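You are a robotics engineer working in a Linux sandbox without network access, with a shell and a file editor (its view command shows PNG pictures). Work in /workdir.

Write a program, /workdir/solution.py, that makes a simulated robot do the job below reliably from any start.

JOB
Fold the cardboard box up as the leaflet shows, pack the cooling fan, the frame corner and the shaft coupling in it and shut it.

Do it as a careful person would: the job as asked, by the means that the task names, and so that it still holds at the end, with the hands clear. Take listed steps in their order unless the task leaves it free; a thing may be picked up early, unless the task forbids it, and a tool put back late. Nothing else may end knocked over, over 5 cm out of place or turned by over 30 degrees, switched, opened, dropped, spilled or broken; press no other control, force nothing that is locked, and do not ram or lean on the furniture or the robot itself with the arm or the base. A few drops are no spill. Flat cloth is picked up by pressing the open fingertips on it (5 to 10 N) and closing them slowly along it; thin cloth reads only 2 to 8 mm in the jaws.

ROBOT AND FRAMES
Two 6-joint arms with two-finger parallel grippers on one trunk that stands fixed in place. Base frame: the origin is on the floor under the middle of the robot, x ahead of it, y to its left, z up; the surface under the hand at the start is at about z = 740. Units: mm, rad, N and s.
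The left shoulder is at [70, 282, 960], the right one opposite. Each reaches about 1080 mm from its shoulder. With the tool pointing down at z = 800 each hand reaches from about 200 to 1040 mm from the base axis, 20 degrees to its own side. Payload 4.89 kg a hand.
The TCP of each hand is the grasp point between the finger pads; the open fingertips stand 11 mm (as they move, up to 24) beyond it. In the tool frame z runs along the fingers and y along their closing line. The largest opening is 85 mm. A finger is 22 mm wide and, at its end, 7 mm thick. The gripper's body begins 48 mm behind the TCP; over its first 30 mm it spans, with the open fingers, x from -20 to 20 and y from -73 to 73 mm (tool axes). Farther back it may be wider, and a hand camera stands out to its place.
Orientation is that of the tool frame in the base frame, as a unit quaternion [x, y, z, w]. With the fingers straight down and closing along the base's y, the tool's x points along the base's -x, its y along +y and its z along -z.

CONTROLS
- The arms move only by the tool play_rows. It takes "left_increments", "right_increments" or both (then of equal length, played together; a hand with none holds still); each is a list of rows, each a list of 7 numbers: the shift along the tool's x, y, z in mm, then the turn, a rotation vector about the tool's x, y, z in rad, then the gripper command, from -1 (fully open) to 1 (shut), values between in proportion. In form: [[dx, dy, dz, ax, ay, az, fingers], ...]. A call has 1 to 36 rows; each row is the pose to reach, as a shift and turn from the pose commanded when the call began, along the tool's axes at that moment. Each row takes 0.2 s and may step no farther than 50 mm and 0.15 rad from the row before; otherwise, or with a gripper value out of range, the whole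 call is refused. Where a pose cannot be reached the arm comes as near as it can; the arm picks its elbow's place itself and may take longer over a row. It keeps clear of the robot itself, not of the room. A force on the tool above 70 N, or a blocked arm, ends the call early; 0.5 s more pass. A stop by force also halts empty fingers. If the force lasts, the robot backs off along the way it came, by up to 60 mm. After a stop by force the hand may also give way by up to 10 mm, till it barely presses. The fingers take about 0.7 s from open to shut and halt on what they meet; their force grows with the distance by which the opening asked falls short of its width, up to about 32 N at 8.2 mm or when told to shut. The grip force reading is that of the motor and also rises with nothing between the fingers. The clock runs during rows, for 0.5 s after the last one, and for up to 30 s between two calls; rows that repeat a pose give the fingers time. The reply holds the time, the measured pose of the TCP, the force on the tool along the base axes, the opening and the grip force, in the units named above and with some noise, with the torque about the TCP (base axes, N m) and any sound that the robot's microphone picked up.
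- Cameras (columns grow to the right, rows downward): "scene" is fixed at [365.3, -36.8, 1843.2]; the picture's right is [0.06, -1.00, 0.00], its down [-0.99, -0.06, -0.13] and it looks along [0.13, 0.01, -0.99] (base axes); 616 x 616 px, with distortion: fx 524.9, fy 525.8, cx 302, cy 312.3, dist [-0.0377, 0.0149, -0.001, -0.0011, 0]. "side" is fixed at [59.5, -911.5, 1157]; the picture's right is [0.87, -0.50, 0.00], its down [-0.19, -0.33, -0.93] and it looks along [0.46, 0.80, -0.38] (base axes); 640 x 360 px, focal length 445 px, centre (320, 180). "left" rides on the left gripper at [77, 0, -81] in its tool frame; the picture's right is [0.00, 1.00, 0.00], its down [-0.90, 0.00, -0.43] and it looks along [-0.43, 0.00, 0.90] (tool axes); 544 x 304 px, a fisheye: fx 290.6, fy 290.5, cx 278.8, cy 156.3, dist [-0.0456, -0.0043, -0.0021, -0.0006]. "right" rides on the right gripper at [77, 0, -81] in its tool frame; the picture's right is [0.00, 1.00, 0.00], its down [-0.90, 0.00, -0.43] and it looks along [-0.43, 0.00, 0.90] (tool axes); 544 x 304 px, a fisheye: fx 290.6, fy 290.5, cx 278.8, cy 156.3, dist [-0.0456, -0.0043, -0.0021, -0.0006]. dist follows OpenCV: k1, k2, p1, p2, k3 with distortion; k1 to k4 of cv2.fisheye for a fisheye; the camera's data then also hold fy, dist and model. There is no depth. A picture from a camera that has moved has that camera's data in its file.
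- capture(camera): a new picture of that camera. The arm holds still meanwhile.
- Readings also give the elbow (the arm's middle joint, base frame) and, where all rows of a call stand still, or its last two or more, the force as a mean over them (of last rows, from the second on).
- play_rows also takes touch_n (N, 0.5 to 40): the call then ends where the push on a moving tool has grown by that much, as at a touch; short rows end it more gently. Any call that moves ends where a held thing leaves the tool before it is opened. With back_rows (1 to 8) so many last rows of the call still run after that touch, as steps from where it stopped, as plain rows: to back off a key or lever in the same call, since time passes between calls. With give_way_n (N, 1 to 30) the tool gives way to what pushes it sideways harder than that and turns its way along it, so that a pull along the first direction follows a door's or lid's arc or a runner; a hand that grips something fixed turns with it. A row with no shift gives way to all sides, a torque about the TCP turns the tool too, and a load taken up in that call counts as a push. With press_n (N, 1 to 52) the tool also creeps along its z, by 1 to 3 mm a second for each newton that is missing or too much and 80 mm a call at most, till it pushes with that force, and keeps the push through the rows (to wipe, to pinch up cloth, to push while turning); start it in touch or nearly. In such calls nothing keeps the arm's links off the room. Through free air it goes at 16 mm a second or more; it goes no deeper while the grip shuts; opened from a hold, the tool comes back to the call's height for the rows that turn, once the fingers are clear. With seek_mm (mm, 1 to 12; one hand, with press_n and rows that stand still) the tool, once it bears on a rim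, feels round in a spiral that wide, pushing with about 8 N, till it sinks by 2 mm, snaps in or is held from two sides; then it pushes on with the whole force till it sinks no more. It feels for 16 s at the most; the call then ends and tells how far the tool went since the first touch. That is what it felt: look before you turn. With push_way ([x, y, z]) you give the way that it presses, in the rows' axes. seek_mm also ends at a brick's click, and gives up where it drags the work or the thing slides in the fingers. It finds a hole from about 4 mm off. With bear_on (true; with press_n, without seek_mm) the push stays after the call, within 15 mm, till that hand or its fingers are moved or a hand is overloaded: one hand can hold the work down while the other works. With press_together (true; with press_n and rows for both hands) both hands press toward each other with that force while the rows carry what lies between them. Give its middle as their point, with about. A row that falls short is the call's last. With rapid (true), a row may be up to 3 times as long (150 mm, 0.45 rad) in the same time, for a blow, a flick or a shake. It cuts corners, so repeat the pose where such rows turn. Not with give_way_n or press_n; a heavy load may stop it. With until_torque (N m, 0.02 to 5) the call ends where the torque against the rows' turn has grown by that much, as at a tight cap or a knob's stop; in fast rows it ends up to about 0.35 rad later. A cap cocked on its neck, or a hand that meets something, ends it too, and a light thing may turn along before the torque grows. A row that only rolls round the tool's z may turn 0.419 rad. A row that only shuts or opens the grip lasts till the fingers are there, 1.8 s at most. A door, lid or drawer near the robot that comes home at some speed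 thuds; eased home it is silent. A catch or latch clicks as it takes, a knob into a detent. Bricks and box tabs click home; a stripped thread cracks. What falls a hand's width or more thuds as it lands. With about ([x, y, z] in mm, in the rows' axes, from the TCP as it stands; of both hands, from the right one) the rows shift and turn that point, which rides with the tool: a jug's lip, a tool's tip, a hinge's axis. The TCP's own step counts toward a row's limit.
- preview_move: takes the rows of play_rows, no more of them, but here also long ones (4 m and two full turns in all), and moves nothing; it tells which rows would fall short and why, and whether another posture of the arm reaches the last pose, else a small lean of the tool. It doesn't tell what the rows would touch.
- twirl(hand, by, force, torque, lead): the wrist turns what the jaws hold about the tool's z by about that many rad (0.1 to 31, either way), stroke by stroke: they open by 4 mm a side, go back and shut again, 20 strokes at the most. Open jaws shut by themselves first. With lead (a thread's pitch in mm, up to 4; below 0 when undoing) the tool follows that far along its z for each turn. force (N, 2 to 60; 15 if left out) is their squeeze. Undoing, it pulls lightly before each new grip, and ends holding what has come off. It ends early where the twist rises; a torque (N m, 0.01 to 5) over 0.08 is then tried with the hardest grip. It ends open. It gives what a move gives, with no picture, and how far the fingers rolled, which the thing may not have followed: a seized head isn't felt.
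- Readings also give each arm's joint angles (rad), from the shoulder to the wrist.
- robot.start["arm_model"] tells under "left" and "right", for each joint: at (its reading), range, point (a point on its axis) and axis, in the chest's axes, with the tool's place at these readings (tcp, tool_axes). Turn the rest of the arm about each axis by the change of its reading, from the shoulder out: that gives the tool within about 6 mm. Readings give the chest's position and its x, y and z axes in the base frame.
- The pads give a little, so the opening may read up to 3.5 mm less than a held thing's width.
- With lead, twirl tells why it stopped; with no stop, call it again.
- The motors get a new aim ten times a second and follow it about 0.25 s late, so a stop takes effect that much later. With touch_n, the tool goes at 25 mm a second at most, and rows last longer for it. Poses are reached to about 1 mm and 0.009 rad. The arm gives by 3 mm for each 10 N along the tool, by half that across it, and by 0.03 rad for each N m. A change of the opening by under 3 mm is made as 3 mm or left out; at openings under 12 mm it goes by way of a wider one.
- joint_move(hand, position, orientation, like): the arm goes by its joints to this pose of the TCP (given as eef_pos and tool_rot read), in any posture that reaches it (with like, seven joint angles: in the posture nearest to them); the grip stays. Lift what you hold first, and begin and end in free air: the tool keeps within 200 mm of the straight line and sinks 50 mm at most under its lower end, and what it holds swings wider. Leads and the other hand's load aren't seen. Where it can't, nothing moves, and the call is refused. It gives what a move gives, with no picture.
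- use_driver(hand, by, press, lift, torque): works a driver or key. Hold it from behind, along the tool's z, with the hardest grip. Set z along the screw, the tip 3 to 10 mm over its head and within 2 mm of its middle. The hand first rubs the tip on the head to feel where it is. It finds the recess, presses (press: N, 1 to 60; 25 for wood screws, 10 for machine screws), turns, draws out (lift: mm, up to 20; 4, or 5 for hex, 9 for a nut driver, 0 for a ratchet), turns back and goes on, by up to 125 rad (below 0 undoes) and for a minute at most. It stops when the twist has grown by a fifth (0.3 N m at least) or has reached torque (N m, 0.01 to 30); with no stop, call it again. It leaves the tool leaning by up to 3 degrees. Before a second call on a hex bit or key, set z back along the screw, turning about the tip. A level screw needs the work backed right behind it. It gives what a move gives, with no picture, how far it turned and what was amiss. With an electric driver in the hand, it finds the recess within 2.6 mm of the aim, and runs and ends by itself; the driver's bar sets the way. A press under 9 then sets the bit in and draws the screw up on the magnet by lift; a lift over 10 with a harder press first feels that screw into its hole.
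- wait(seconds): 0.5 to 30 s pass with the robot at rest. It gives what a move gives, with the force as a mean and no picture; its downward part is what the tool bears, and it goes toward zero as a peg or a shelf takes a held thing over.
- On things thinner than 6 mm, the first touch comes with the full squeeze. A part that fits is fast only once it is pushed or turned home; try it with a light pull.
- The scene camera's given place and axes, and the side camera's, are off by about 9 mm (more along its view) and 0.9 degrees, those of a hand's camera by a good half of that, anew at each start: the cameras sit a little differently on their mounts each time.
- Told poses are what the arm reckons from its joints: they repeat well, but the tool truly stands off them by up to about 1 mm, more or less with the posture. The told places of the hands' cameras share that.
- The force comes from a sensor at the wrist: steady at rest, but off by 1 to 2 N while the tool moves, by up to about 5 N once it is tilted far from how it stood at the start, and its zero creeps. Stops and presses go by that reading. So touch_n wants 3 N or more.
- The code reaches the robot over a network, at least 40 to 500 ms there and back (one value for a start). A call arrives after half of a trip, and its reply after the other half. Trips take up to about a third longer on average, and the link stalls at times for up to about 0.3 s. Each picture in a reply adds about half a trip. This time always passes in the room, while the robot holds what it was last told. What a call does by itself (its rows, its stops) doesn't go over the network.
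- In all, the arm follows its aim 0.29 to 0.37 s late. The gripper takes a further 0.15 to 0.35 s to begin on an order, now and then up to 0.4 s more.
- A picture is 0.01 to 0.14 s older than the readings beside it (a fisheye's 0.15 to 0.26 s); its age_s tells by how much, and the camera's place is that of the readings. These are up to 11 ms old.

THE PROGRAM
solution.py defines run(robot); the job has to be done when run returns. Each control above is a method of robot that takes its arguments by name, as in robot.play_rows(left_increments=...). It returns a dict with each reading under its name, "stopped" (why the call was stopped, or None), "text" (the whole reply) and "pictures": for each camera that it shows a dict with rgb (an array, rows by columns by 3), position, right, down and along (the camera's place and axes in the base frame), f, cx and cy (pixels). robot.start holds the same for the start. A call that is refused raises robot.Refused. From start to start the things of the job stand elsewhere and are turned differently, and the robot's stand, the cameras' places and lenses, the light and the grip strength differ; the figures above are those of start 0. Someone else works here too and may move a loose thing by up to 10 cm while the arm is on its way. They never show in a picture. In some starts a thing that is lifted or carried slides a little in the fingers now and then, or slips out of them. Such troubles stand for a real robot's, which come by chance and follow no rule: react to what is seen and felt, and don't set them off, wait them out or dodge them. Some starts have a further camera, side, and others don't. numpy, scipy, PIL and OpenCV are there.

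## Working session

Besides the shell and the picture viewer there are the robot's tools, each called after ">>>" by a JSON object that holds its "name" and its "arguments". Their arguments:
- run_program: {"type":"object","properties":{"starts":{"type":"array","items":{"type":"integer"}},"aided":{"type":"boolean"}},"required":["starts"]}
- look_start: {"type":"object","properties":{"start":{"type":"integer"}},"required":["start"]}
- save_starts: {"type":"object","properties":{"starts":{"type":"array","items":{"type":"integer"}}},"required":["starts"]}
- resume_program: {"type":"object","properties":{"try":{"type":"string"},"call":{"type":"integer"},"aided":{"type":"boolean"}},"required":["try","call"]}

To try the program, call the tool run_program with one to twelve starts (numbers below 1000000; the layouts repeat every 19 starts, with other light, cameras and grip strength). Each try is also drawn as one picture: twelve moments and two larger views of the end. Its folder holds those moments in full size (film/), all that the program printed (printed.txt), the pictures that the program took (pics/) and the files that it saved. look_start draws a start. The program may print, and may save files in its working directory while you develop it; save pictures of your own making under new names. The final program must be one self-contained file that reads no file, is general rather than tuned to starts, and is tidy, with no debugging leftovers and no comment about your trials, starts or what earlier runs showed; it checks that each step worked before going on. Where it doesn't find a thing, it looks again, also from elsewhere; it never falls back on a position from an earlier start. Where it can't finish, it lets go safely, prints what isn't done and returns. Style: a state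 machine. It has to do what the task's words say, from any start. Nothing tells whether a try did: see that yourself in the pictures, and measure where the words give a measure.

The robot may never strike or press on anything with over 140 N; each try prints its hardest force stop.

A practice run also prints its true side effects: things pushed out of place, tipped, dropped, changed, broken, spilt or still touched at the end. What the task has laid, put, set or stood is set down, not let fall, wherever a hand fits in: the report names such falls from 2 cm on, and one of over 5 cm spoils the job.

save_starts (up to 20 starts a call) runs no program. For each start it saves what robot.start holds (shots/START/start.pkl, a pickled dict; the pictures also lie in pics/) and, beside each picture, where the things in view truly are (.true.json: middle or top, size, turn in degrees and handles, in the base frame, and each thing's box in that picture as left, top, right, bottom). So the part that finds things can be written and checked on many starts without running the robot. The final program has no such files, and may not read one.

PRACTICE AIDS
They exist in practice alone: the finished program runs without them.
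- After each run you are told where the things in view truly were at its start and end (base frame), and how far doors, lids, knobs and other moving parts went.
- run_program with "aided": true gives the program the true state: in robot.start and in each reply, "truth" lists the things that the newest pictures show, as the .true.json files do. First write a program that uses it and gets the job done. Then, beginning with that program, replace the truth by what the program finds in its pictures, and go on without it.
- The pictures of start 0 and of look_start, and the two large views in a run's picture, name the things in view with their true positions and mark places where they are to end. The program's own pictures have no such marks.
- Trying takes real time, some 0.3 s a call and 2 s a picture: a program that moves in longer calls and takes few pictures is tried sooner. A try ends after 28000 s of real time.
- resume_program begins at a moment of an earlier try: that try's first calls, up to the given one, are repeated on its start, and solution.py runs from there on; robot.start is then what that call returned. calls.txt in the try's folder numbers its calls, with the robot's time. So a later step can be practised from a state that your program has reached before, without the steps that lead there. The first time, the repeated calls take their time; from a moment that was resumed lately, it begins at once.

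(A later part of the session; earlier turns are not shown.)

```bash
cd /workdir && cat src/p2.py
```

```text
# ---------------------------------------------------------------------------------------------
# Seeing

def sample(image, uv):
    uv = np.asarray(uv, np.float32)
    grid = uv if uv.ndim == 3 else uv[None]
    out = cv2.remap(image, grid[..., 0], grid[..., 1], cv2.INTER_LINEAR)
    return out if uv.ndim == 3 else out[0]


def fill(mask, polygon, value=1):
    cv2.fillPoly(mask, [np.round(np.asarray(polygon) * 16).astype(np.int32)], value, shift=4)


def disc(radius):
    return cv2.getStructuringElement(cv2.MORPH_ELLIPSE, (2 * radius + 1,) * 2)


class Camera:
    """What is learnt of a camera: the error of its mount (mm, mrad) and the colour of white in it."""

    def __init__(self, name):
        self.name, self.fix, self.tint = name, np.zeros(6), None
        self.spread = [9, 9, 14, 12, 12, 12] if name == "scene" else [4, 4, 5, 7, 7, 7]


class View:
    """A picture, scaled so that the card is white, with the place it was taken from."""

    def __init__(self, camera, picture):
        self.camera, self.data = camera, picture
        self.position = np.array(picture["position"], float)
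        self.axes = np.array([picture[k] for k in ("right", "down", "along")], float)
        rgb = np.asarray(picture["rgb"], np.float32)
        least = cv2.blur(rgb, (5, 5)).min(2)
        white = np.median(rgb[least >= np.percentile(least, 97)], 0)
        self.white = white if camera.tint is None else camera.tint * (white / camera.tint).max()
        self.rgb = (rgb / self.white).astype(np.float32)
        smooth = cv2.GaussianBlur(self.rgb, (0, 0), 0.6)
        low, high = smooth.min(2), smooth.max(2)
        neutral = np.minimum(low / 0.4, 1) - 2.5 * (high - low) / (high + 0.1)
        self.card = low - high / 2 + neutral / 2
        self.lit = (high > 0.25).astype(np.float32)
        self.whiteness = np.clip((neutral - 0.68) * 5, -1, 1) * self.lit

    def colours(self):
        """Brightness, and how much bluer and greener than red each pixel is (log ratios)."""
        r, g, b = cv2.split(cv2.GaussianBlur(self.rgb, (0, 0), 1) + 0.02)
        return np.maximum(np.maximum(r, g), b), np.log(b / r), np.log(g / r)

    def project(self, points, fix=None):
        fix = self.camera.fix if fix is None else fix
        d = (np.asarray(points, float) - self.position) @ self.axes.T - fix[:3]
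        x, y, z = np.moveaxis(d @ Rotation.from_rotvec(fix[3:] / 1000).as_matrix(), -1, 0)
        data = self.data
        k = data.get("dist", np.zeros(5))
        if data.get("model") == "fisheye":
            r = np.maximum(np.hypot(x, y), 1e-9)
            t = np.minimum(np.arctan2(r, z), 1.45)
            scale = t * (1 + t**2 * (k[0] + t**2 * (k[1] + t**2 * (k[2] + t**2 * k[3])))) / r
            a, b = x * scale, y * scale
        else:
            z = np.maximum(z, np.hypot(x, y) / 1.3)
            a, b = x / z, y / z
            r2 = a * a + b * b
            g = 1 + r2 * (k[0] + r2 * (k[1] + r2 * k[4]))
            a, b = (a * g + 2 * k[2] * a * b + k[3] * (r2 + 2 * a * a),
                    b * g + k[2] * (r2 + 2 * b * b) + 2 * k[3] * a * b)
        return np.stack([data["cx"] + data["f"] * a, data["cy"] + data.get("fy", data["f"]) * b], -1)

    def from_above(self, image, centre, reach, cell, height=0):
        """The image laid on a level plane: rows run along the base's y, columns along its x."""
        steps = np.arange(-reach, reach + cell / 2, cell)
        x, y = np.meshgrid(centre[0] + steps, centre[1] + steps)
        return sample(image, self.project(np.stack([x, y, 0 * x + TABLE_Z + height], -1)))

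    def cast(self, points):
        """Where points of the base frame seem to lie on the table."""
        ray = points - self.position
        return (self.position + ray * (TABLE_Z - self.position[2]) / ray[:, 2:])[:, :2]

    def facing(self, pose, axes, point):
        """The sine of the angle at which a panel is seen; negative from its outer side."""
        return unit(self.position - placed(pose, point)) @ turn(ZZ, pose[2]) @ axes[:, 2]

    def box_mask(self, shape, pose):
        mask = np.zeros(self.card.shape, np.uint8)
        for outline in panel_outlines(shape):
            fill(mask, self.project(placed(pose, outline)))
        return mask


def search_box(views, shape, guess, reach, sweep):
    """Coarse pose of the box near a guess, by matching its silhouette with what is card-white."""
    cell, half = 4, 90
    plans = [view.from_above(view.whiteness, guess, reach + half * cell, cell, CARD) for view in views]
    outlines = panel_outlines(shape)
    best = (-np.inf, guess)
    for angle in guess[2] + np.arange(-sweep, sweep + 1, 3):
        scores = 0
        for view, plan in zip(views, plans):
            inside = np.zeros((2 * half + 1,) * 2, np.uint8)
            for outline in outlines:
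                seen = view.cast(placed((guess[0], guess[1], angle), outline))
                fill(inside, (seen - guess[:2]) / cell + half)
            ring = cv2.dilate(inside, disc(5)) - inside
            template = inside / max(inside.sum(), 1) - ring / max(ring.sum(), 1)
            scores = scores + cv2.matchTemplate(plan, template.astype(np.float32), cv2.TM_CCORR)
        _, score, _, at = cv2.minMaxLoc(scores)
        if score > best[0]:
            best = (score, np.r_[guess[:2] + np.array(at) * cell - reach, wrap(angle)])
    return best[1]


def scan_crease(views, shape, pose, name, angles):
    """The angle of one crease at which the box's silhouette best covers what is card-white."""
    scores = [sum((view.whiteness * view.box_mask({**shape, name: angle}, pose)).sum() for view in views)
              for angle in angles]
    return angles[int(np.argmax(scores))]


class EdgeMatch:
    """Points of the box's silhouette in a view, each with the card's edge found near it."""

    def __init__(self, view, shape, pose, span):
        self.view = view
        frames = panel_frames(shape)
        mask = view.box_mask(shape, pose)
        names, flat, at, normals = [], [], [], []
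        for name, (points, ways) in EDGES.items():
            R, t = frames[name]
            facing = view.facing(pose, R, points.mean(0) @ R.T + t)
            if abs(facing) > 0.15 and name != "floor":
                face = points + ZZ * np.sign(facing) * CARD / 2
                seen, ahead = (view.project(placed(pose, p @ R.T + t)) for p in (face, face + ways))
                normal = (ahead - seen)[:, ::-1] * (1, -1)
                normal /= np.linalg.norm(normal, axis=1, keepdims=True).clip(1e-6)
                names += [name] * len(points)
                flat.append(face)
                at.append(seen)
                normals.append(normal * np.sign(cv2.contourArea(seen.astype(np.float32), oriented=True)))
        flat, at, normals = np.vstack(flat), np.vstack(at), np.vstack(normals)

        def along_normal(image, steps):
            return sample(image, at[:, None] + np.asarray(steps)[:, None] * normals[:, None])

        keep = along_normal(mask, [2.5, 4, 6]).max(1) == 0
        keep &= along_normal(mask, [-2.5, -4]).min(1) == 1
        keep &= along_normal(view.lit, [-4, -2, 2, 4]).min(1) > 0.9
        steps = np.arange(-span - 2, span + 2.1, 0.5)
        profile = along_normal(view.card, steps)
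        fall = sum(profile[:, k:k - 8 or None] * w
                   for k, w in enumerate([0.2, 0.3, 0.3, 0.2, 0, -0.2, -0.3, -0.3, -0.2]))
        steps = steps[4:-4]
        rows = np.arange(len(at))
        i = np.argmax((fall * (1 - 0.3 * (steps / span) ** 2))[:, 1:-1], 1) + 1
        before, peak, after = (fall[rows, i + k] for k in (-1, 0, 1))
        offset = steps[i] + np.clip(0.25 * (after - before) / (2 * peak - before - after).clip(1e-6), -0.5, 0.5)
        self.expected = keep.sum()
        keep &= peak > 0.15
        self.names, self.flat, self.normals = np.array(names)[keep], flat[keep], normals[keep]
        self.found = (at + offset[:, None] * normals)[keep]

    def errors(self, frames, pose, fix=None):
        points = self.flat.copy()
        for name in set(self.names):
            rows = self.names == name
            points[rows] = points[rows] @ frames[name][0].T + frames[name][1]
        return ((self.view.project(placed(pose, points), fix) - self.found) * self.normals).sum(1)


class BoxFit:
    """Pose and crease angles that best explain the box's edges in some views.

    The mounts of the cameras in `calibrate` are corrected along with them.  `quality` is the
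    share of the silhouette that lies on edges of card."""

    def __init__(self, views, shape, pose, calibrate=(), spans=(12, 6, 3)):
        bent = [name for name in shape if shape[name]]
        usual = np.r_[[shape[name] for name in bent], np.zeros(6 * len(calibrate))]
        spread = np.concatenate([[2.0] * len(bent)] + [camera.spread for camera in calibrate])
        values = np.concatenate([pose, usual[:len(bent)]] + [camera.fix for camera in calibrate])

        def unpack(v):
            return v[:3], {**shape, **dict(zip(bent, v[3:]))}, dict(zip(calibrate, v[3 + len(bent):].reshape(-1, 6)))

        def errors(v, scale):
            at, angles, fixes = unpack(v)
            frames = panel_frames(angles)
            e = np.concatenate([m.errors(frames, at, fixes.get(m.view.camera)) for m in matches])
            soft = np.sign(e) * scale * np.sqrt(np.log1p((e / scale) ** 2))
            return np.r_[soft, (v[3:] - usual) / spread, (v[:3] - pose) / 50]

        self.pose, self.shape = np.array(pose, float), dict(shape)
        for span in spans:
            matches = [EdgeMatch(view, self.shape, self.pose, span) for view in views]
            values = least_squares(errors, values, args=(span / 3,), max_nfev=8, ftol=1e-3).x
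            self.pose, self.shape, fixes = unpack(values)
            for camera, fix in fixes.items():
                camera.fix = fix
        frames = panel_frames(self.shape)
        matched = np.array([(abs(m.errors(frames, self.pose)) < 1.5).sum() for m in matches])
        expected = np.array([m.expected for m in matches])
        self.qualities = matched / np.maximum(expected, 50)
        self.quality = matched.sum() / max(expected.sum(), 50)


# `level` is the fingertips' height over the ground as they shut, `held` the opening with the part
# in them.  The corner is pinched above its base plate, by the wall that lies between the fingers.
Part = namedtuple("Part", "name size height level held slot")
FAN = Part("cooling fan", 40, 20, 1.5, (34, 44), (50, -4))
CORNER = Part("frame corner", 42, 28, 10, (2.5, 12), (-2, -4))
COUPLING = Part("shaft coupling", 25, 30, 1.5, (19, 33), (-52, -4))
PARTS = (FAN, CORNER, COUPLING)
Sighting = namedtuple("Sighting", "score at turn")


def ramp(values, zero, one):
    return np.clip((values - zero) / (one - zero), 0, 1).astype(np.float32)


class PartFinder:
    """Scores each spot of the table round a centre for how much it looks like one of the parts."""

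    CELL, HALF, STAND = 1.5, 24, 7

    def __init__(self, view, hidden, centre, reach):
        self.view, self.centre = view, np.asarray(centre[:2], float)
        self.reach = self.CELL * round(reach / self.CELL)
        self.shown = (1 - hidden).astype(np.float32)
        if view.camera.name in HANDS:
            rows, columns = np.indices(hidden.shape)
            self.shown *= (rows < 205) | ((abs(columns - view.data["cx"]) < 75) & (rows < 285))
        value, blue, green = view.colours()
        wood = min(np.percentile(blue, 35), -0.3)
        self.light = np.clip(np.log(value / np.median(value)), -1.1, 0.4).astype(np.float32)
        self.grey = ramp(blue, 0.72 * wood, 0.5 * wood) * ramp(blue, 0.11, 0.05) * ramp(green, 0.25, 0.15)
        self.red = ramp(green - blue / 2, -0.08, -0.2)
        self.x, self.y = np.meshgrid(*[np.arange(-self.HALF, self.HALF + 1) * self.CELL] * 2)
        self.radius = np.hypot(self.x, self.y)

    def plan(self, feature, *heights):
        """A feature from above, as far as it shows at all of these heights."""
        reach = self.reach + self.HALF * self.CELL
        return np.min([self.view.from_above(feature * self.shown, self.centre, reach, self.CELL, self.STAND + z)
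                       for z in heights], 0)

    @staticmethod
    def mean(plan, region):
        return cv2.matchTemplate(plan, (region / region.sum()).astype(np.float32), cv2.TM_CCORR)

    def squares(self):
        for angle in range(-45, 45, 3):
            c, s = cs(angle)
            yield angle, abs(c * self.x + s * self.y), abs(c * self.y - s * self.x)

    def fan(self):
        """A pale hub among black blades, in a dark square frame with four bright screws."""
        light = self.plan(self.light, FAN.height)
        hub = self.mean(light, self.radius < 7) - self.mean(light, abs(self.radius - 14) < 4)
        spots = cv2.morphologyEx(light, cv2.MORPH_TOPHAT, disc(3))
        for angle, a, b in self.squares():
            yield angle, 0.6 * hub + 0.5 * self.mean(spots, np.hypot(a - 16.3, b - 16.3) < 2)

    def corner(self):
        """A pale grey square."""
        around = (self.plan(self.grey, 3, 14) + self.plan(self.grey, 3, 14, CORNER.height)) / 2
        body = around * (1 - self.plan(ramp(self.light, -0.6, -0.9), 20))
        for angle, a, b in self.squares():
            edge = np.maximum(a, b) - CORNER.size / 2
            inside = ramp(edge, self.CELL / 2, -self.CELL / 2)
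            yield angle, self.mean(body, inside) - self.mean(around, (1 - inside) * (edge < 6))

    def coupling(self):
        """A grey disc with a dark bore, over a red ring."""
        light, grey = self.plan(self.light, COUPLING.height), self.plan(self.grey, COUPLING.height)
        red = self.plan(self.red, COUPLING.height / 2)
        bore = self.mean(light, abs(self.radius - 8.5) < 2.5) - self.mean(light, self.radius < 3.3)
        top = self.mean(grey, self.radius < 12.5) - self.mean(grey, abs(self.radius - 15.5) < 2.5)
        ringed = 0.45 + 0.55 * ramp(self.mean(red, self.radius < 18), 0, 0.05)
        band = ramp(self.mean(red, np.exp(-(self.radius / 9) ** 2)), 0, 0.4)
        yield 0, ringed * (0.5 * bore.clip(0, 1) + 0.4 * top.clip(0, 1)) + 0.3 * band

    def find(self, part):
        best = Sighting(-np.inf, self.centre, 0)
        for angle, scores in {FAN: self.fan, CORNER: self.corner, COUPLING: self.coupling}[part]():
            _, score, _, at = cv2.minMaxLoc(scores)
            if score > best.score:
                best = Sighting(score, self.centre + np.array(at) * self.CELL - self.reach, angle)
        return best


class Site:
    """A map of the table: where it has been seen to be bare."""

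    CELL, CORNER, SIZE = 4.0, np.array([0.0, -1000.0]), (500, 300)

    def __init__(self):
        rows, columns = np.indices(self.SIZE)
        self.points = np.stack([columns, rows], -1) * self.CELL + self.CORNER
        self.bare = np.zeros(self.SIZE, np.uint8)
        self.under_box = np.zeros(self.SIZE, np.uint8)

    def add(self, view):
        value, blue, green = view.colours()
        wood = (blue < -0.2) & (blue > -0.95) & (green < -0.04) & (green > -0.36) & (value > 0.42)
        mat = (green > 0.25) & (blue < green + 0.03) & (value > 0.2)
        seen = sample((wood | mat).astype(np.float32),
                      view.project(np.dstack([self.points, np.full(self.SIZE, TABLE_Z)])))
        near = np.linalg.norm(self.points - view.position[:2], axis=2) < 1.7 * (view.position[2] - TABLE_Z)
        self.bare |= cv2.morphologyEx(((seen > 0.5) & near).astype(np.uint8), cv2.MORPH_OPEN, disc(1))

    def add_blank(self, pose):
        for outline in panel_outlines({}):
            fill(self.under_box, (placed(pose, outline)[:, :2] - self.CORNER) / self.CELL)

    def depth(self, mask):
        """Distance from a region's border, positive inside."""
        inner, outer = (cv2.distanceTransform(m.astype(np.uint8), cv2.DIST_L2, 5) for m in (mask, ~mask))
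        return (inner - outer - np.where(mask, 0.5, -0.5)).astype(np.float32) * self.CELL

    def update(self):
        free = cv2.morphologyEx(self.bare | self.under_box, cv2.MORPH_CLOSE, disc(2))
        labels = cv2.connectedComponents(free)[1]
        free = labels == np.bincount(labels[self.under_box > 0]).argmax()
        table = np.zeros(self.SIZE, np.uint8)
        cv2.fillConvexPoly(table, cv2.convexHull(cv2.findNonZero(self.bare * free)), 1)
        before_edge = (np.cumsum(cv2.erode(table, disc(2)), 1) == 0) & table.any(1, keepdims=True)
        self.room, self.footing = self.depth(free | before_edge), self.depth(table > 0)

    def least(self, field, poses, points):
        """For each pose of the box, the least of a field over points of the box frame."""
        at = placed(np.asarray(poses, float).T[:, :, None], np.broadcast_to(points, (len(poses), *points.shape)))
        return sample(field, (at - self.CORNER) / self.CELL).min(1)
```

```bash
cd /workdir && for d in $(ls -d runs/047_start* | sort -t t -k4 -V); do echo "## $d"; grep -E "^[A-Z_]+: |^While|^Not|^The box|^== end|Traceback" $d/log.txt | cut -c1-150 | uniq -c | head -12; done
```

```text
## runs/047_start0
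      1 SHUT: stopped in row 7 (right hand): the force on the tool passed its limit at 70 N (the readings are from after the stop); the commanded pose is now 
      1 The box is folded, packed and shut.
      1 == end #297 739s pics 57 {'SHUT3': 1}
## runs/047_start1
      5 FRONT_EARS: a pose is out of reach
      1 Not done: FRONT_EARS, FRONT_WALL, INNER_WALL, BACK_WALL, FAR_WING, FLAP, NEAR_WING, STAND, PACK, SHUT
      1 == end #157 377s pics 32 {'FRONT_EARS0': 5}
## runs/047_start10
      5 STAND: a pose is out of reach
      1 Not done: STAND, PACK, SHUT
      1 == end #248 640s pics 55 {'STAND0': 5}
## runs/047_start11
      5 STAND: a pose is out of reach
      1 Not done: STAND, PACK, SHUT
      1 == end #254 602s pics 56 {'STAND0': 5}
## runs/047_start18
      1 NEAR_WING: the near wing panel stands at 85 degrees
      1 PACK: something is in the way of the left hand
      5 PACK: the frame corner is not found
      1 Not done: PACK, SHUT
      1 == end #401 846s pics 121 {'NEAR_WING0': 1, 'PACK0': 1, 'PACK1': 5}
## runs/047_start2
      1 SHUT: stopped in row 6 (right hand): the force on the tool passed its limit at 70 N (the readings are from after the stop); the commanded pose is now 
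      1 SHUT: stopped in row 5 (right hand): the force on the tool passed its limit at 70 N (the readings are from after the stop); the commanded pose is now 
      3 SHUT: stopped in row 6 (right hand): the force on the tool passed its limit at 70 N (the readings are from after the stop); the commanded pose is now 
      1 Not done: SHUT
      1 == end #290 688s pics 63 {'SHUT3': 5}
## runs/047_start3
      1 SHUT: stopped in row 5 (right hand): the force on the tool passed its limit at 70 N (the readings are from after the stop); the commanded pose is now 
      1 SHUT: stopped in row 6 (right hand): the force on the tool passed its limit at 70 N (the readings are from after the stop); the commanded pose is now 
      1 SHUT: stopped in row 5 (right hand): the force on the tool passed its limit at 70 N (the readings are from after the stop); the commanded pose is now 
      2 SHUT: stopped in row 6 (right hand): the force on the tool passed its limit at 70 N (the readings are from after the stop); the commanded pose is now 
      1 Not done: SHUT
      1 == end #325 811s pics 72 {'SHUT3': 5}
## runs/047_start4
      5 STAND: a pose is out of reach
      1 Not done: STAND, PACK, SHUT
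      1 == end #231 555s pics 50 {'STAND0': 5}
## runs/047_start5
      5 NEAR_WING: a pose is out of reach
      1 Not done: NEAR_WING, STAND, PACK, SHUT
      1 == end #225 596s pics 49 {'NEAR_WING0': 5}
## runs/047_start6
      1 The box is folded, packed and shut.
      1 == end #263 624s pics 47 {}
## runs/047_start7
      2 NEAR_WING: the near wing panel stands at 85 degrees
      3 NEAR_WING: a pose is out of reach
      1 Not done: NEAR_WING, STAND, PACK, SHUT
      1 == end #264 626s pics 54 {'NEAR_WING0': 5}
## runs/047_start8
      2 NEAR_SIDE: a pose is out of reach
      5 STAND: a pose is out of reach
      1 Not done: STAND, PACK, SHUT
      1 == end #314 686s pics 69 {'NEAR_SIDE0': 2, 'STAND0': 5}
```

```bash
cd /workdir && grep -A25 "^== SHUT" runs/047_start2/log.txt | head -60 | cut -c1-260; echo; grep -A14 "^== STAND" runs/047_start4/log.txt | head -34 | cut -c1-260
```

```text
== SHUT #244 608s pics 43 
    #246 610s L [-40.2  90.3 234.5] F[ 0.6 -1.9  1. ] w85    
  #248 610s fit l+r q0.83 [83. 82.] [ 565.  -247.4   -0.7] moved [ 0.9  0.6 -0.3] err [ 0.   0.6 -0.7]   0.2s
    #249 615s L [  1.  103.8  65.3] F[ 1.6 -1.1  4.3] w60 R [  -0.  -305.7   90.3] F[-0.   1.3 -2.6] w0    
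    #250 617s L [ 0.3 94.4 43.4] F[ 1.1 -1.2  4.8] w60 R [   0.6 -219.8   37.6] F[-1.   1.2  0. ] w10 stopped in row 6 (right hand): the force on the tool passed its limit at 70 N (the readings are from after the stop)   
SHUT: stopped in row 6 (right hand): the force on the tool passed its limit at 70 N (the readings are from after the stop); the commanded pose is now the measured one
    #251 621s L [  0.4 104.3 129.8] F[ 1.6 -1.2  4.3] w60 R [  -0.1 -332.4  239.1] F[-0.5  0.9 -3.1] w26    
    #252 625s L [-39.7  90.2 235.3] F[ 1.1 -1.2  1.7] w85 R [ -40.  -254.8  235.2] F[ 2.  -0.9  0.1] w85    
  #254 625s fit l+r q0.83 [84. 82.] [ 564.6 -247.6   -0.6] moved [-0.4 -0.1  0.1] err [-0.4  0.4 -0.6]   0.2s
== SHUT #254 625s pics 47 
  #257 625s fit l+r q0.83 [84. 82.] [ 564.7 -247.6   -0.6] moved [ 0.1 -0.  -0. ] err [-0.3  0.4 -0.6]   0.2s
    #258 631s L [  0.1 104.9  64.6] F[ 2.4 -1.2  4.5] w60 R [   0.1 -305.    89.7] F[ 0.4  1.3 -2.7] w0    
    #259 633s L [ 0.3 94.7 43.3] F[ 1.9 -1.   5. ] w60 R [   0.5 -228.1   38.1] F[ 0.1  0.5 -1.4] w8 stopped in row 5 (right hand): the force on the tool passed its limit at 70 N (the readings are from after the stop)   
SHUT: stopped in row 5 (right hand): the force on the tool passed its limit at 70 N (the readings are from after the stop); the commanded pose is now the measured one
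    #260 637s L [  0.5 104.5 130.1] F[ 1.1 -1.5  4.6] w60 R [   0.1 -332.1  239.3] F[-0.1  1.7 -2.3] w25    
    #261 641s L [-40.   89.9 234.9] F[ 0.6 -1.   1.2] w85 R [ -40.5 -254.6  234.9] F[ 1.6  0.7 -0.3] w85    
  #263 641s fit l+r q0.83 [80. 84.] [ 564.6 -247.9   -0.5] moved [-0.2 -0.3  0.1] err [-0.4  0.1 -0.5] {'far wing': 94}  0.2s
== SHUT #263 641s pics 51 
  #266 641s fit l+r q0.84 [82. 85.] [ 564.5 -247.8   -0.5] moved [-0.  0. -0.] err [-0.5  0.2 -0.5]   0.2s
    #267 647s L [  0.6 104.4  65.3] F[ 1.6 -1.4  4.2] w60 R [   0.8 -305.2   89.9] F[-0.3  1.2 -1.4] w0    
    #268 649s L [-0.1 94.5 42.9] F[ 1.8 -1.6  4.6] w60 R [  -0.1 -225.5   38.4] F[-0.1  1.6 -2. ] w0 stopped in row 6 (right hand): the force on the tool passed its limit at 70 N (the readings are from after the stop)   
SHUT: stopped in row 6 (right hand): the force on the tool passed its limit at 70 N (the readings are from after the stop); the commanded pose is now the measured one
    #269 652s L [  0.2 103.7 129.4] F[ 1.1 -1.3  4.3] w60 R [   0.7 -329.8  239.4] F[-0.1  2.  -3. ] w0    
    #270 656s L [-39.4  90.2 235.1] F[ 0.1 -0.7  1. ] w85 R [ -39.8 -255.5  236. ] F[ 1.1 -0.2 -0.1] w85    
  #272 656s fit l+r q0.84 [82. 85.] [ 565.  -247.4   -0.7] moved [ 0.4  0.5 -0.1] err [-0.   0.6 -0.7]   0.2s
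== SHUT #272 656s pics 55 
  #275 656s fit l+r q0.82 [84. 81.] [ 564.7 -247.7   -0.6] moved [-0.3 -0.3  0.1] err [-0.3  0.3 -0.6]   0.2s
    #276 662s L [ -0.9 104.9  65.2] F[ 1.7 -1.4  4.3] w60 R [  -1.6 -304.6   89.1] F[-0.5  0.5 -2.5] w0    
    #277 664s L [ 0.1 94.4 43.1] F[ 1.4 -1.3  4.1] w60 R [   1.6 -223.3   36.4] F[-0.4  1.7 -2.1] w2 stopped in row 6 (right hand): the force on the tool passed its limit at 70 N (the readings are from after the stop)   
SHUT: stopped in row 6 (right hand): the force on the tool passed its limit at 70 N (the readings are from after the stop); the commanded pose is now the measured one
    #278 668s L [  0.3 104.3 130.1] F[ 1.4 -1.2  3.5] w60 R [  -1.2 -331.4  240.1] F[ 0.2  0.8 -3.6] w18    
    #279 672s L [-40.1  90.  235.4] F[ 0.4 -1.1  0.7] w85 R [ -39.8 -254.8  235.4] F[ 0.8  0.2 -0.4] w85    
  #281 672s fit l+r q0.81 [81. 82.] [ 564.6 -247.8   -0.6] moved [-0.1 -0.1  0. ] err [-0.4  0.2 -0.6]   0.2s
== SHUT #281 672s pics 59 
  #284 672s fit l+r q0.80 [79. 82.] [ 564.9 -247.8   -0.7] moved [ 0.3 -0.  -0.1] err [-0.1  0.2 -0.7]   0.2s
    #285 678s L [  0.5 104.4  64.5] F[ 1.4 -0.9  4.5] w60 R [  -0.8 -305.4   89.5] F[-0.4  1.6 -2. ] w0    
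    #286 680s L [ 0.7 95.1 43.4] F[ 1.2 -1.8  4.3] w60 R [  -0.  -226.8   38.4] F[-0.9  1.8  1. ] w10 stopped in row 6 (right hand): the force on the tool passed its limit at 70 N (the readings are from after the stop)   
SHUT: stopped in row 6 (right hand): the force on the tool passed its limit at 70 N (the readings are from after the stop); the commanded pose is now the measured one
    #287 684s L [  0.4 104.5 129.6] F[ 1.7 -1.5  4.1] w60 R [   0.3 -330.2  239.3] F[-0.   2.6 -2.7] w26    
    #288 688s L [-39.9  90.1 235.5] F[ 0.5 -0.8  1. ] w85 R [ -39.9 -255.2  235.5] F[ 2.4  0.7 -0.2] w85    
  #290 688s fit l+r q0.83 [82. 84.] [ 564.8 -247.6   -0.7] moved [-0.1  0.1  0. ] err [-0.2  0.4 -0.7]   0.2s
Not done: SHUT
== end #290 688s pics 63 {'SHUT3': 5}

== STAND #184 486s pics 30 
    #185 491s L [ -1.1 -80.9  92.6] F[-1.2 -0.1  0.9] w0    tilt 28
    #186 493s L [-40.1  90.5 234.9] F[-0.5  0.2 -0.1] w85    tilt 28
  #188 493s fit l+r q0.84 [87. 82.] [ 575.4 -253.1   -0.8] moved [-1.3  3.   0. ] err [-0.6  6.9  0.2] {'far front ear': 85}  0.2s
    #189 497s R [ 449.6 -652.6  235.6] F[ 0.4 -0.2  0.6] w85    tilt 28
    #190 500s L [ -5.4  50.4 170. ] F[0.7 0.8 0.2] w40 left hand out of reach, approached as far as the arm can: row 5 (row 5: joint 3 at its end (1 is at the shoulder); short by 13.0 mm and 0.07 rad)   tilt 28
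    #191 502s L [ -4.3  48.5 137.8] F[ 0.4  1.2 -0.1] w40 left hand out of reach, approached as far as the arm can: row 2 (row 2: joint 3 at its end (1 is at the shoulder); short by 32.0 mm and 0.035 rad)   tilt 28
STAND: a pose is out of reach
    #192 504s L [ -4.2  48.6 142.6] F[ 0.7  0.8 -0.4] w40 R [-120.6 -401.1  248.5] F[0.7 0.2 0.9] w85 left hand out of reach, approached as far as the arm can: row 5 (row 5: joint 3 at its end (1 is at the shoulder); short by 7.0 mm and 0.0 rad)   tilt 28
    #193 506s L [-40.9  89.9 235.6] F[ 0.  -0.1  0.2] w85 R [ -39.8 -254.8  235.2] F[-0.3 -0.7  0.7] w85    tilt 28
  #195 506s fit l+r q0.85 [88. 83.] [ 575.3 -253.3   -0.7] moved [-0.1 -0.2  0. ] err [-0.7  6.7  0.3] {'far front ear': 85}  0.2s
== STAND #195 506s pics 34 
  #197 506s fit l+r q0.84 [84. 84.] [ 575.5 -253.3   -0.8] moved [ 0.2  0.1 -0. ] err [-0.5  6.7  0.2] {'far front ear': 85}  0.2s
    #198 510s R [ 450.1 -653.4  235.4] F[ 0.5 -0.2  0.7] w85    tilt 28
    #199 512s L [ -5.4  50.2 170.2] F[0.2 1.1 0. ] w40 left hand out of reach, approached as far as the arm can: row 5 (row 5: joint 3 at its end (1 is at the shoulder); short by 13.0 mm and 0.07 rad)   tilt 28
    #200 514s L [ -4.2  48.6 138.1] F[0.6 1.  0.1] w40 left hand out of reach, approached as far as the arm can: row 2 (row 2: joint 3 at its end (1 is at the shoulder); short by 32.0 mm and 0.035 rad)   tilt 28
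STAND: a pose is out of reach
    #201 516s L [ -4.4  47.9 144. ] F[ 1.   1.1 -0.1] w40 R [-120.4 -401.9  248.4] F[ 0.1 -0.3 -0.1] w85 left hand out of reach, approached as far as the arm can: row 5 (row 5: joint 3 at its end (1 is at the shoulder); short by 7.0 mm and 0.0 rad)   tilt 28
    #202 518s L [-41.1  90.  235.4] F[-0.2  0.1 -0.1] w85 R [ -39.3 -254.9  234.6] F[-0.1 -0.2  0.2] w85    tilt 28
  #204 518s fit l+r q0.85 [85. 85.] [ 575.4 -253.1   -0.7] moved [-0.1  0.2  0. ] err [-0.6  6.9  0.3] {'far front ear': 86}  0.2s
== STAND #204 518s pics 38 
  #206 518s fit l+r q0.83 [83. 83.] [ 575.5 -253.2   -0.7] moved [ 0.1 -0.1 -0. ] err [-0.5  6.8  0.3] {'far front ear': 86}  0.2s
    #207 522s R [ 449.5 -653.8  234.4] F[0.1 0.6 0. ] w85    tilt 28
    #208 524s L [ -5.2  50.7 170.3] F[0.6 0.9 0.1] w40 left hand out of reach, approached as far as the arm can: row 5 (row 5: joint 3 at its end (1 is at the shoulder); short by 14.0 mm and 0.07 rad)   tilt 28
    #209 526s L [ -3.5  48.7 139. ] F[0.2 1.1 0.7] w40 left hand out of reach, approached as far as the arm can: row 2 (row 2: joint 3 at its end (1 is at the shoulder); short by 32.0 mm and 0.035 rad)   tilt 28
STAND: a pose is out of reach
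    #210 528s L [ -5.   48.8 143.5] F[ 0.4  1.2 -0.3] w40 R [-120.5 -401.9  247.5] F[ 0.1 -0.4 -0.3] w85 left hand out of reach, approached as far as the arm can: row 5 (row 5: joint 3 at its end (1 is at the shoulder); short by 7.0 mm and 0.0 rad)   tilt 28
    #211 531s L [-40.1  90.4 235.3] F[-0.5  0.2  0.1] w85 R [ -40.3 -254.6  235.6] F[ 0.2 -0.5  0.9] w85    tilt 28
  #213 531s fit l+r q0.84 [84. 84.] [ 575.7 -253.    -0.8] moved [ 0.2  0.1 -0. ] err [-0.3  7.   0.2] {'far front ear': 85}  0.2s
== STAND #213 531s pics 42 
  #215 531s fit l+r q0.84 [85. 83.] [ 575.6 -253.    -0.8] moved [-0.1  0.  -0. ] err [-0.4  7.   0.2] {'far front ear': 85}  0.2s
    #216 534s R [ 451.  -654.   235.5] F[-0.5  0.2  0.2] w85    tilt 28
    #217 536s L [ -4.6  50.2 171.2] F[0.7 0.9 0.2] w40 left hand out of reach, approached as far as the arm can: row 5 (row 5: joint 3 at its end (1 is at the shoulder); short by 14.0 mm and 0.07 rad)   tilt 28
    #218 539s L [ -4.2  48.9 138.1] F[0.8 1.  0. ] w40 left hand out of reach, approached as far as the arm can: row 2 (row 2: joint 3 at its end (1 is at the shoulder); short by 33.0 mm and 0.035 rad)   tilt 28
```

```bash
cd /workdir && grep -A30 "^== FRONT_EARS" runs/047_start1/log.txt | head -44 | cut -c1-240; echo; grep -A22 "^== BACK_WALL" runs/047_start4/log.txt | head -30 | cut -c1-260
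```

```text
== FRONT_EARS #69 177s pics 13 
    #71 181s L [ -1.1  48.6 110.7] F[ 1.2 -2.2 -0.1] w0    
    #72 184s L [-35.8 118.8 234.6] F[ 0.4 -0.3 -0.3] w85    
  #74 184s fit l+r q0.92 [88. 96.] [ 447.6 -114.8   19.2] moved [-0.5  0.3  0.1] err [0.6 1.2 0.2] {'near side': 88}  0.1s
  plan FRONT_EARS from [ 447.6 -114.8   19.2] margin [21.8] to [ 520.  -224.8   10. ] work [36.1] body [45.5] 4 previews 1.4s
    #79 189s L [450.3 185.  235.9] F[ 0.1 -0.4  0.1] w85    
    #80 193s R [99.2 -0.5 70. ] F[ 0.2 -0.1  0.3] w40    
    #81 195s R [98.  -0.4 37.2] F[-0.4 -0.2  0.7] w40    
    #82 198s R [97.7 -0.2 37.4] F[0.5 0.7 0.4] w3    
    #83 202s R [ 127.4 -143.2   37. ] F[0. 1. 0.] w3    
    #84 205s R [ 94.9  -0.2 110.9] F[ 0.   0.7 -0.3] w35    
    #85 209s L [-40.5 120.2 233.8] F[ 0.6 -0.1  0.1] w85 R [ -39.7 -189.6  235.4] F[ 0.2 -0.1  0.3] w85    
  #87 209s fit l+r q0.92 [89. 94.] [ 520.1 -224.5    9.8] moved [ 0.1  0.4 -0.2] err [ 0.1  0.5 -0.2] {'near side': 87}  0.1s
    #88 212s R [  0.7 -45.3  72.3] F[0.6 0.4 1.6] w0    
    #89 215s R [ -0.4 -45.2  15.8] F[0.5 1.2 0.2] w0    
    #90 217s R [ -0.2 -45.3   5.3] F[0.8 0.6 2. ] w0 stopped in row 7 (right hand): touch   
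    #91 219s R [ -0.2 -45.2   3.9] F[-2.9  2.9 19.3] w0    
  #92 219s fit l q0.77 [77.] [ 520.3 -224.2    9.8] moved [0.2 0.2 0. ] err [ 0.3  0.8 -0.2]   0.1s
    #93 224s L [118.7 117.   68.1] F[0.7 0.2 0.5] w45    
    #94 226s L [118.8 116.9  40.7] F[0.9 0.  0.4] w45    
    #95 228s L [119.3 116.8  40.7] F[ 1.6 -1.7  1.7] w3  F.front ear=-30  
    #96 236s L [52.7 66.4 41. ] F[-1.1 -1.   3.2] w3  F.side=90 F.front ear=105  
    #97 241s L [79.2 36.3 41.1] F[-1.3 -1.1  2.8] w3  F.front ear=157  
    #98 245s L [51.4 78.  94.6] F[0.5 0.3 0. ] w25  F.front ear=85  
    #99 250s L [-116.4  118.2   79.1] F[ 0.8 -0.   0.3] w45 left hand out of reach, approached as far as the arm can: row 18 (row 18: joint 6 at its end (1 is at the shoulder); short by 11.0 mm and 0.035 rad)   
    #100 252s L [-116.5  118.4   60.4] F[0.5 0.  0.5] w45 left hand out of reach, approached as far as the arm can: row 2 (row 2: joint 6 at its end (1 is at the shoulder); short by 19.0 mm and 0.017 rad)   
FRONT_EARS: a pose is out of reach
    #101 254s L [-115.9  119.2  130. ] F[ 0.9 -0.6  0.1] w45    
    #102 258s R [ -0.  -44.8 112.6] F[-0.1  0.9 -0.1] w0    
    #103 262s L [-40.5 119.8 234.4] F[ 0.3  0.  -0.2] w85 R [ -39.6 -189.9  234.7] F[ 0.2 -0.4 -0.4] w85    
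  #105 262s fit l+r q0.92 [91. 93.] [ 520.5 -224.4    9.9] moved [ 0.2 -0.2  0.1] err [-0.5  0.6 -0.1] {'near side': 87}  0.1s
== FRONT_EARS #105 262s pics 20 
    #107 266s R [  0.5 -44.8  72.1] F[-0.2  0.8  1. ] w0    
    #108 269s R [ -0.  -45.   16.2] F[0.4 0.3 1.6] w0    
    #109 271s R [  0.2 -45.    5.2] F[-0.3  1.3  2.3] w0 stopped in row 8 (right hand): touch   
    #110 273s R [  0.1 -45.3   3.6] F[-3.2  2.7 20.2] w0    
  #111 273s fit l q0.78 [78.] [ 520.5 -224.4    9.9] moved [-0.1  0.1 -0. ] err [-0.5  0.6 -0.1]   0.1s
    #112 278s L [-116.6  118.2   79.4] F[1.1 0.2 0.6] w45 left hand out of reach, approached as far as the arm can: row 18 (row 18: joint 6 at its end (1 is at the shoulder); short by 12.0 mm and 0.035 rad)   
    #113 280s L [-116.4  118.4   50.4] F[1.2 0.3 0.9] w45 left hand out of reach, approached as far as the arm can: row 2 (row 2: joint 6 at its end (1 is at the shoulder); short by 10.0 mm and 0.017 rad)   
FRONT_EARS: a pose is out of reach
    #114 282s L [-116.5  118.4  130.5] F[ 0.8  0.6 -0.1] w45    
    #115 286s R [ -0.3 -44.2 113.3] F[0.2 0.4 0.2] w0    
    #116 290s L [-40.3 119.5 234.3] F[ 0.8 -0.1  0. ] w85 R [ -39.5 -189.9  234.6] F[ 0.1 -0.  -0.2] w85    
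  #118 290s fit l+r q0.91 [89. 93.] [ 520.7 -224.4   10. ] moved [ 0.3 -0.1  0. ] err [-0.3  0.6 -0. ] {'near side': 88}  0.1s

== BACK_WALL #130 346s pics 22 
    #132 351s R [  0.1 -45.2 105.1] F[-0.6  0.7 -0.4] w0    
    #133 353s L [-40.2  90.8 235. ] F[-0.3  0.8  0.1] w85 R [ -39.9 -255.1  234.7] F[ 0.1 -0.1  0.5] w85    
  #135 353s fit l+r q0.89 [90. 89.] [ 574.2 -252.5   -0.6] moved [ 0.6 -1.7 -0.3] err [ 0.2 -1.5 -0.6]   0.1s
    #136 358s L [449.2 127.7 235.5] F[0.1 0.5 0. ] w85    
    #137 362s R [97. 25. 68.] F[ 0.5 -0.5  1.6] w40    
    #138 364s R [96.7 24.7 35.5] F[0.8 0.5 1.9] w40    
    #139 366s R [96.1 24.5 34.7] F[ 1.1 -0.5  2.2] w3    
    #140 374s R [  97.  -107.   110.5] F[-1.2 -1.1 -0.9] w3  F.back ear=89 back=81  tilt 82
    #141 380s R [96.9 25.2 37.3] F[-0.1 -2.1  6.5] w3  F.back ear=85 back=30  tilt 3
    #142 383s R [ 96.7  24.8 110.2] F[ 1.1 -0.7  1. ] w35    
    #143 388s R [ -39.9 -254.7  235.1] F[-0.   0.1  0.1] w85    
    #144 391s L [-40.8  90.2 235.2] F[-0.1  0.4  0. ] w85    
  #146 391s fit l+r q0.86 [89. 85.] [ 574.6 -254.1   -0.4] moved [ 0.3 -1.6  0.2] err [-0.4 -2.1 -0.4]   0.2s
== FAR_WING #146 391s pics 26 
    #148 395s L [   0.  -133.3   71.8] F[-1.2 -0.   0.6] w0    
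    #149 399s L [  -0.1 -168.9   16.1] F[-1.5 -0.2  1.1] w0    tilt 24
    #150 402s L [  -0.1 -169.     5.1] F[-1.1 -0.3  2.4] w0 stopped in row 10 (left hand): touch   tilt 29
    #151 404s L [   0.1 -169.     3.6] F[-12.   13.5  44.5] w0    tilt 29
  #152 404s fit r q0.75 [75.] [ 575.  -254.5   -0.6] moved [ 0.5 -0.4 -0.1] err [ 0.   8.5 -0.6]   0.2s
    #153 409s R [ 131.5 -233.1   49.4] F[ 0.2 -0.3  1.1] w30    tilt 29
    #154 411s R [ 131.3 -231.7    9.8] F[ 0.2 -0.8  0.9] w30    tilt 29
    #155 413s R [ 131.1 -232.1    2.7] F[ 0.2 -0.8  1.4] w30 stopped in row 6 (right hand): touch   tilt 29
```

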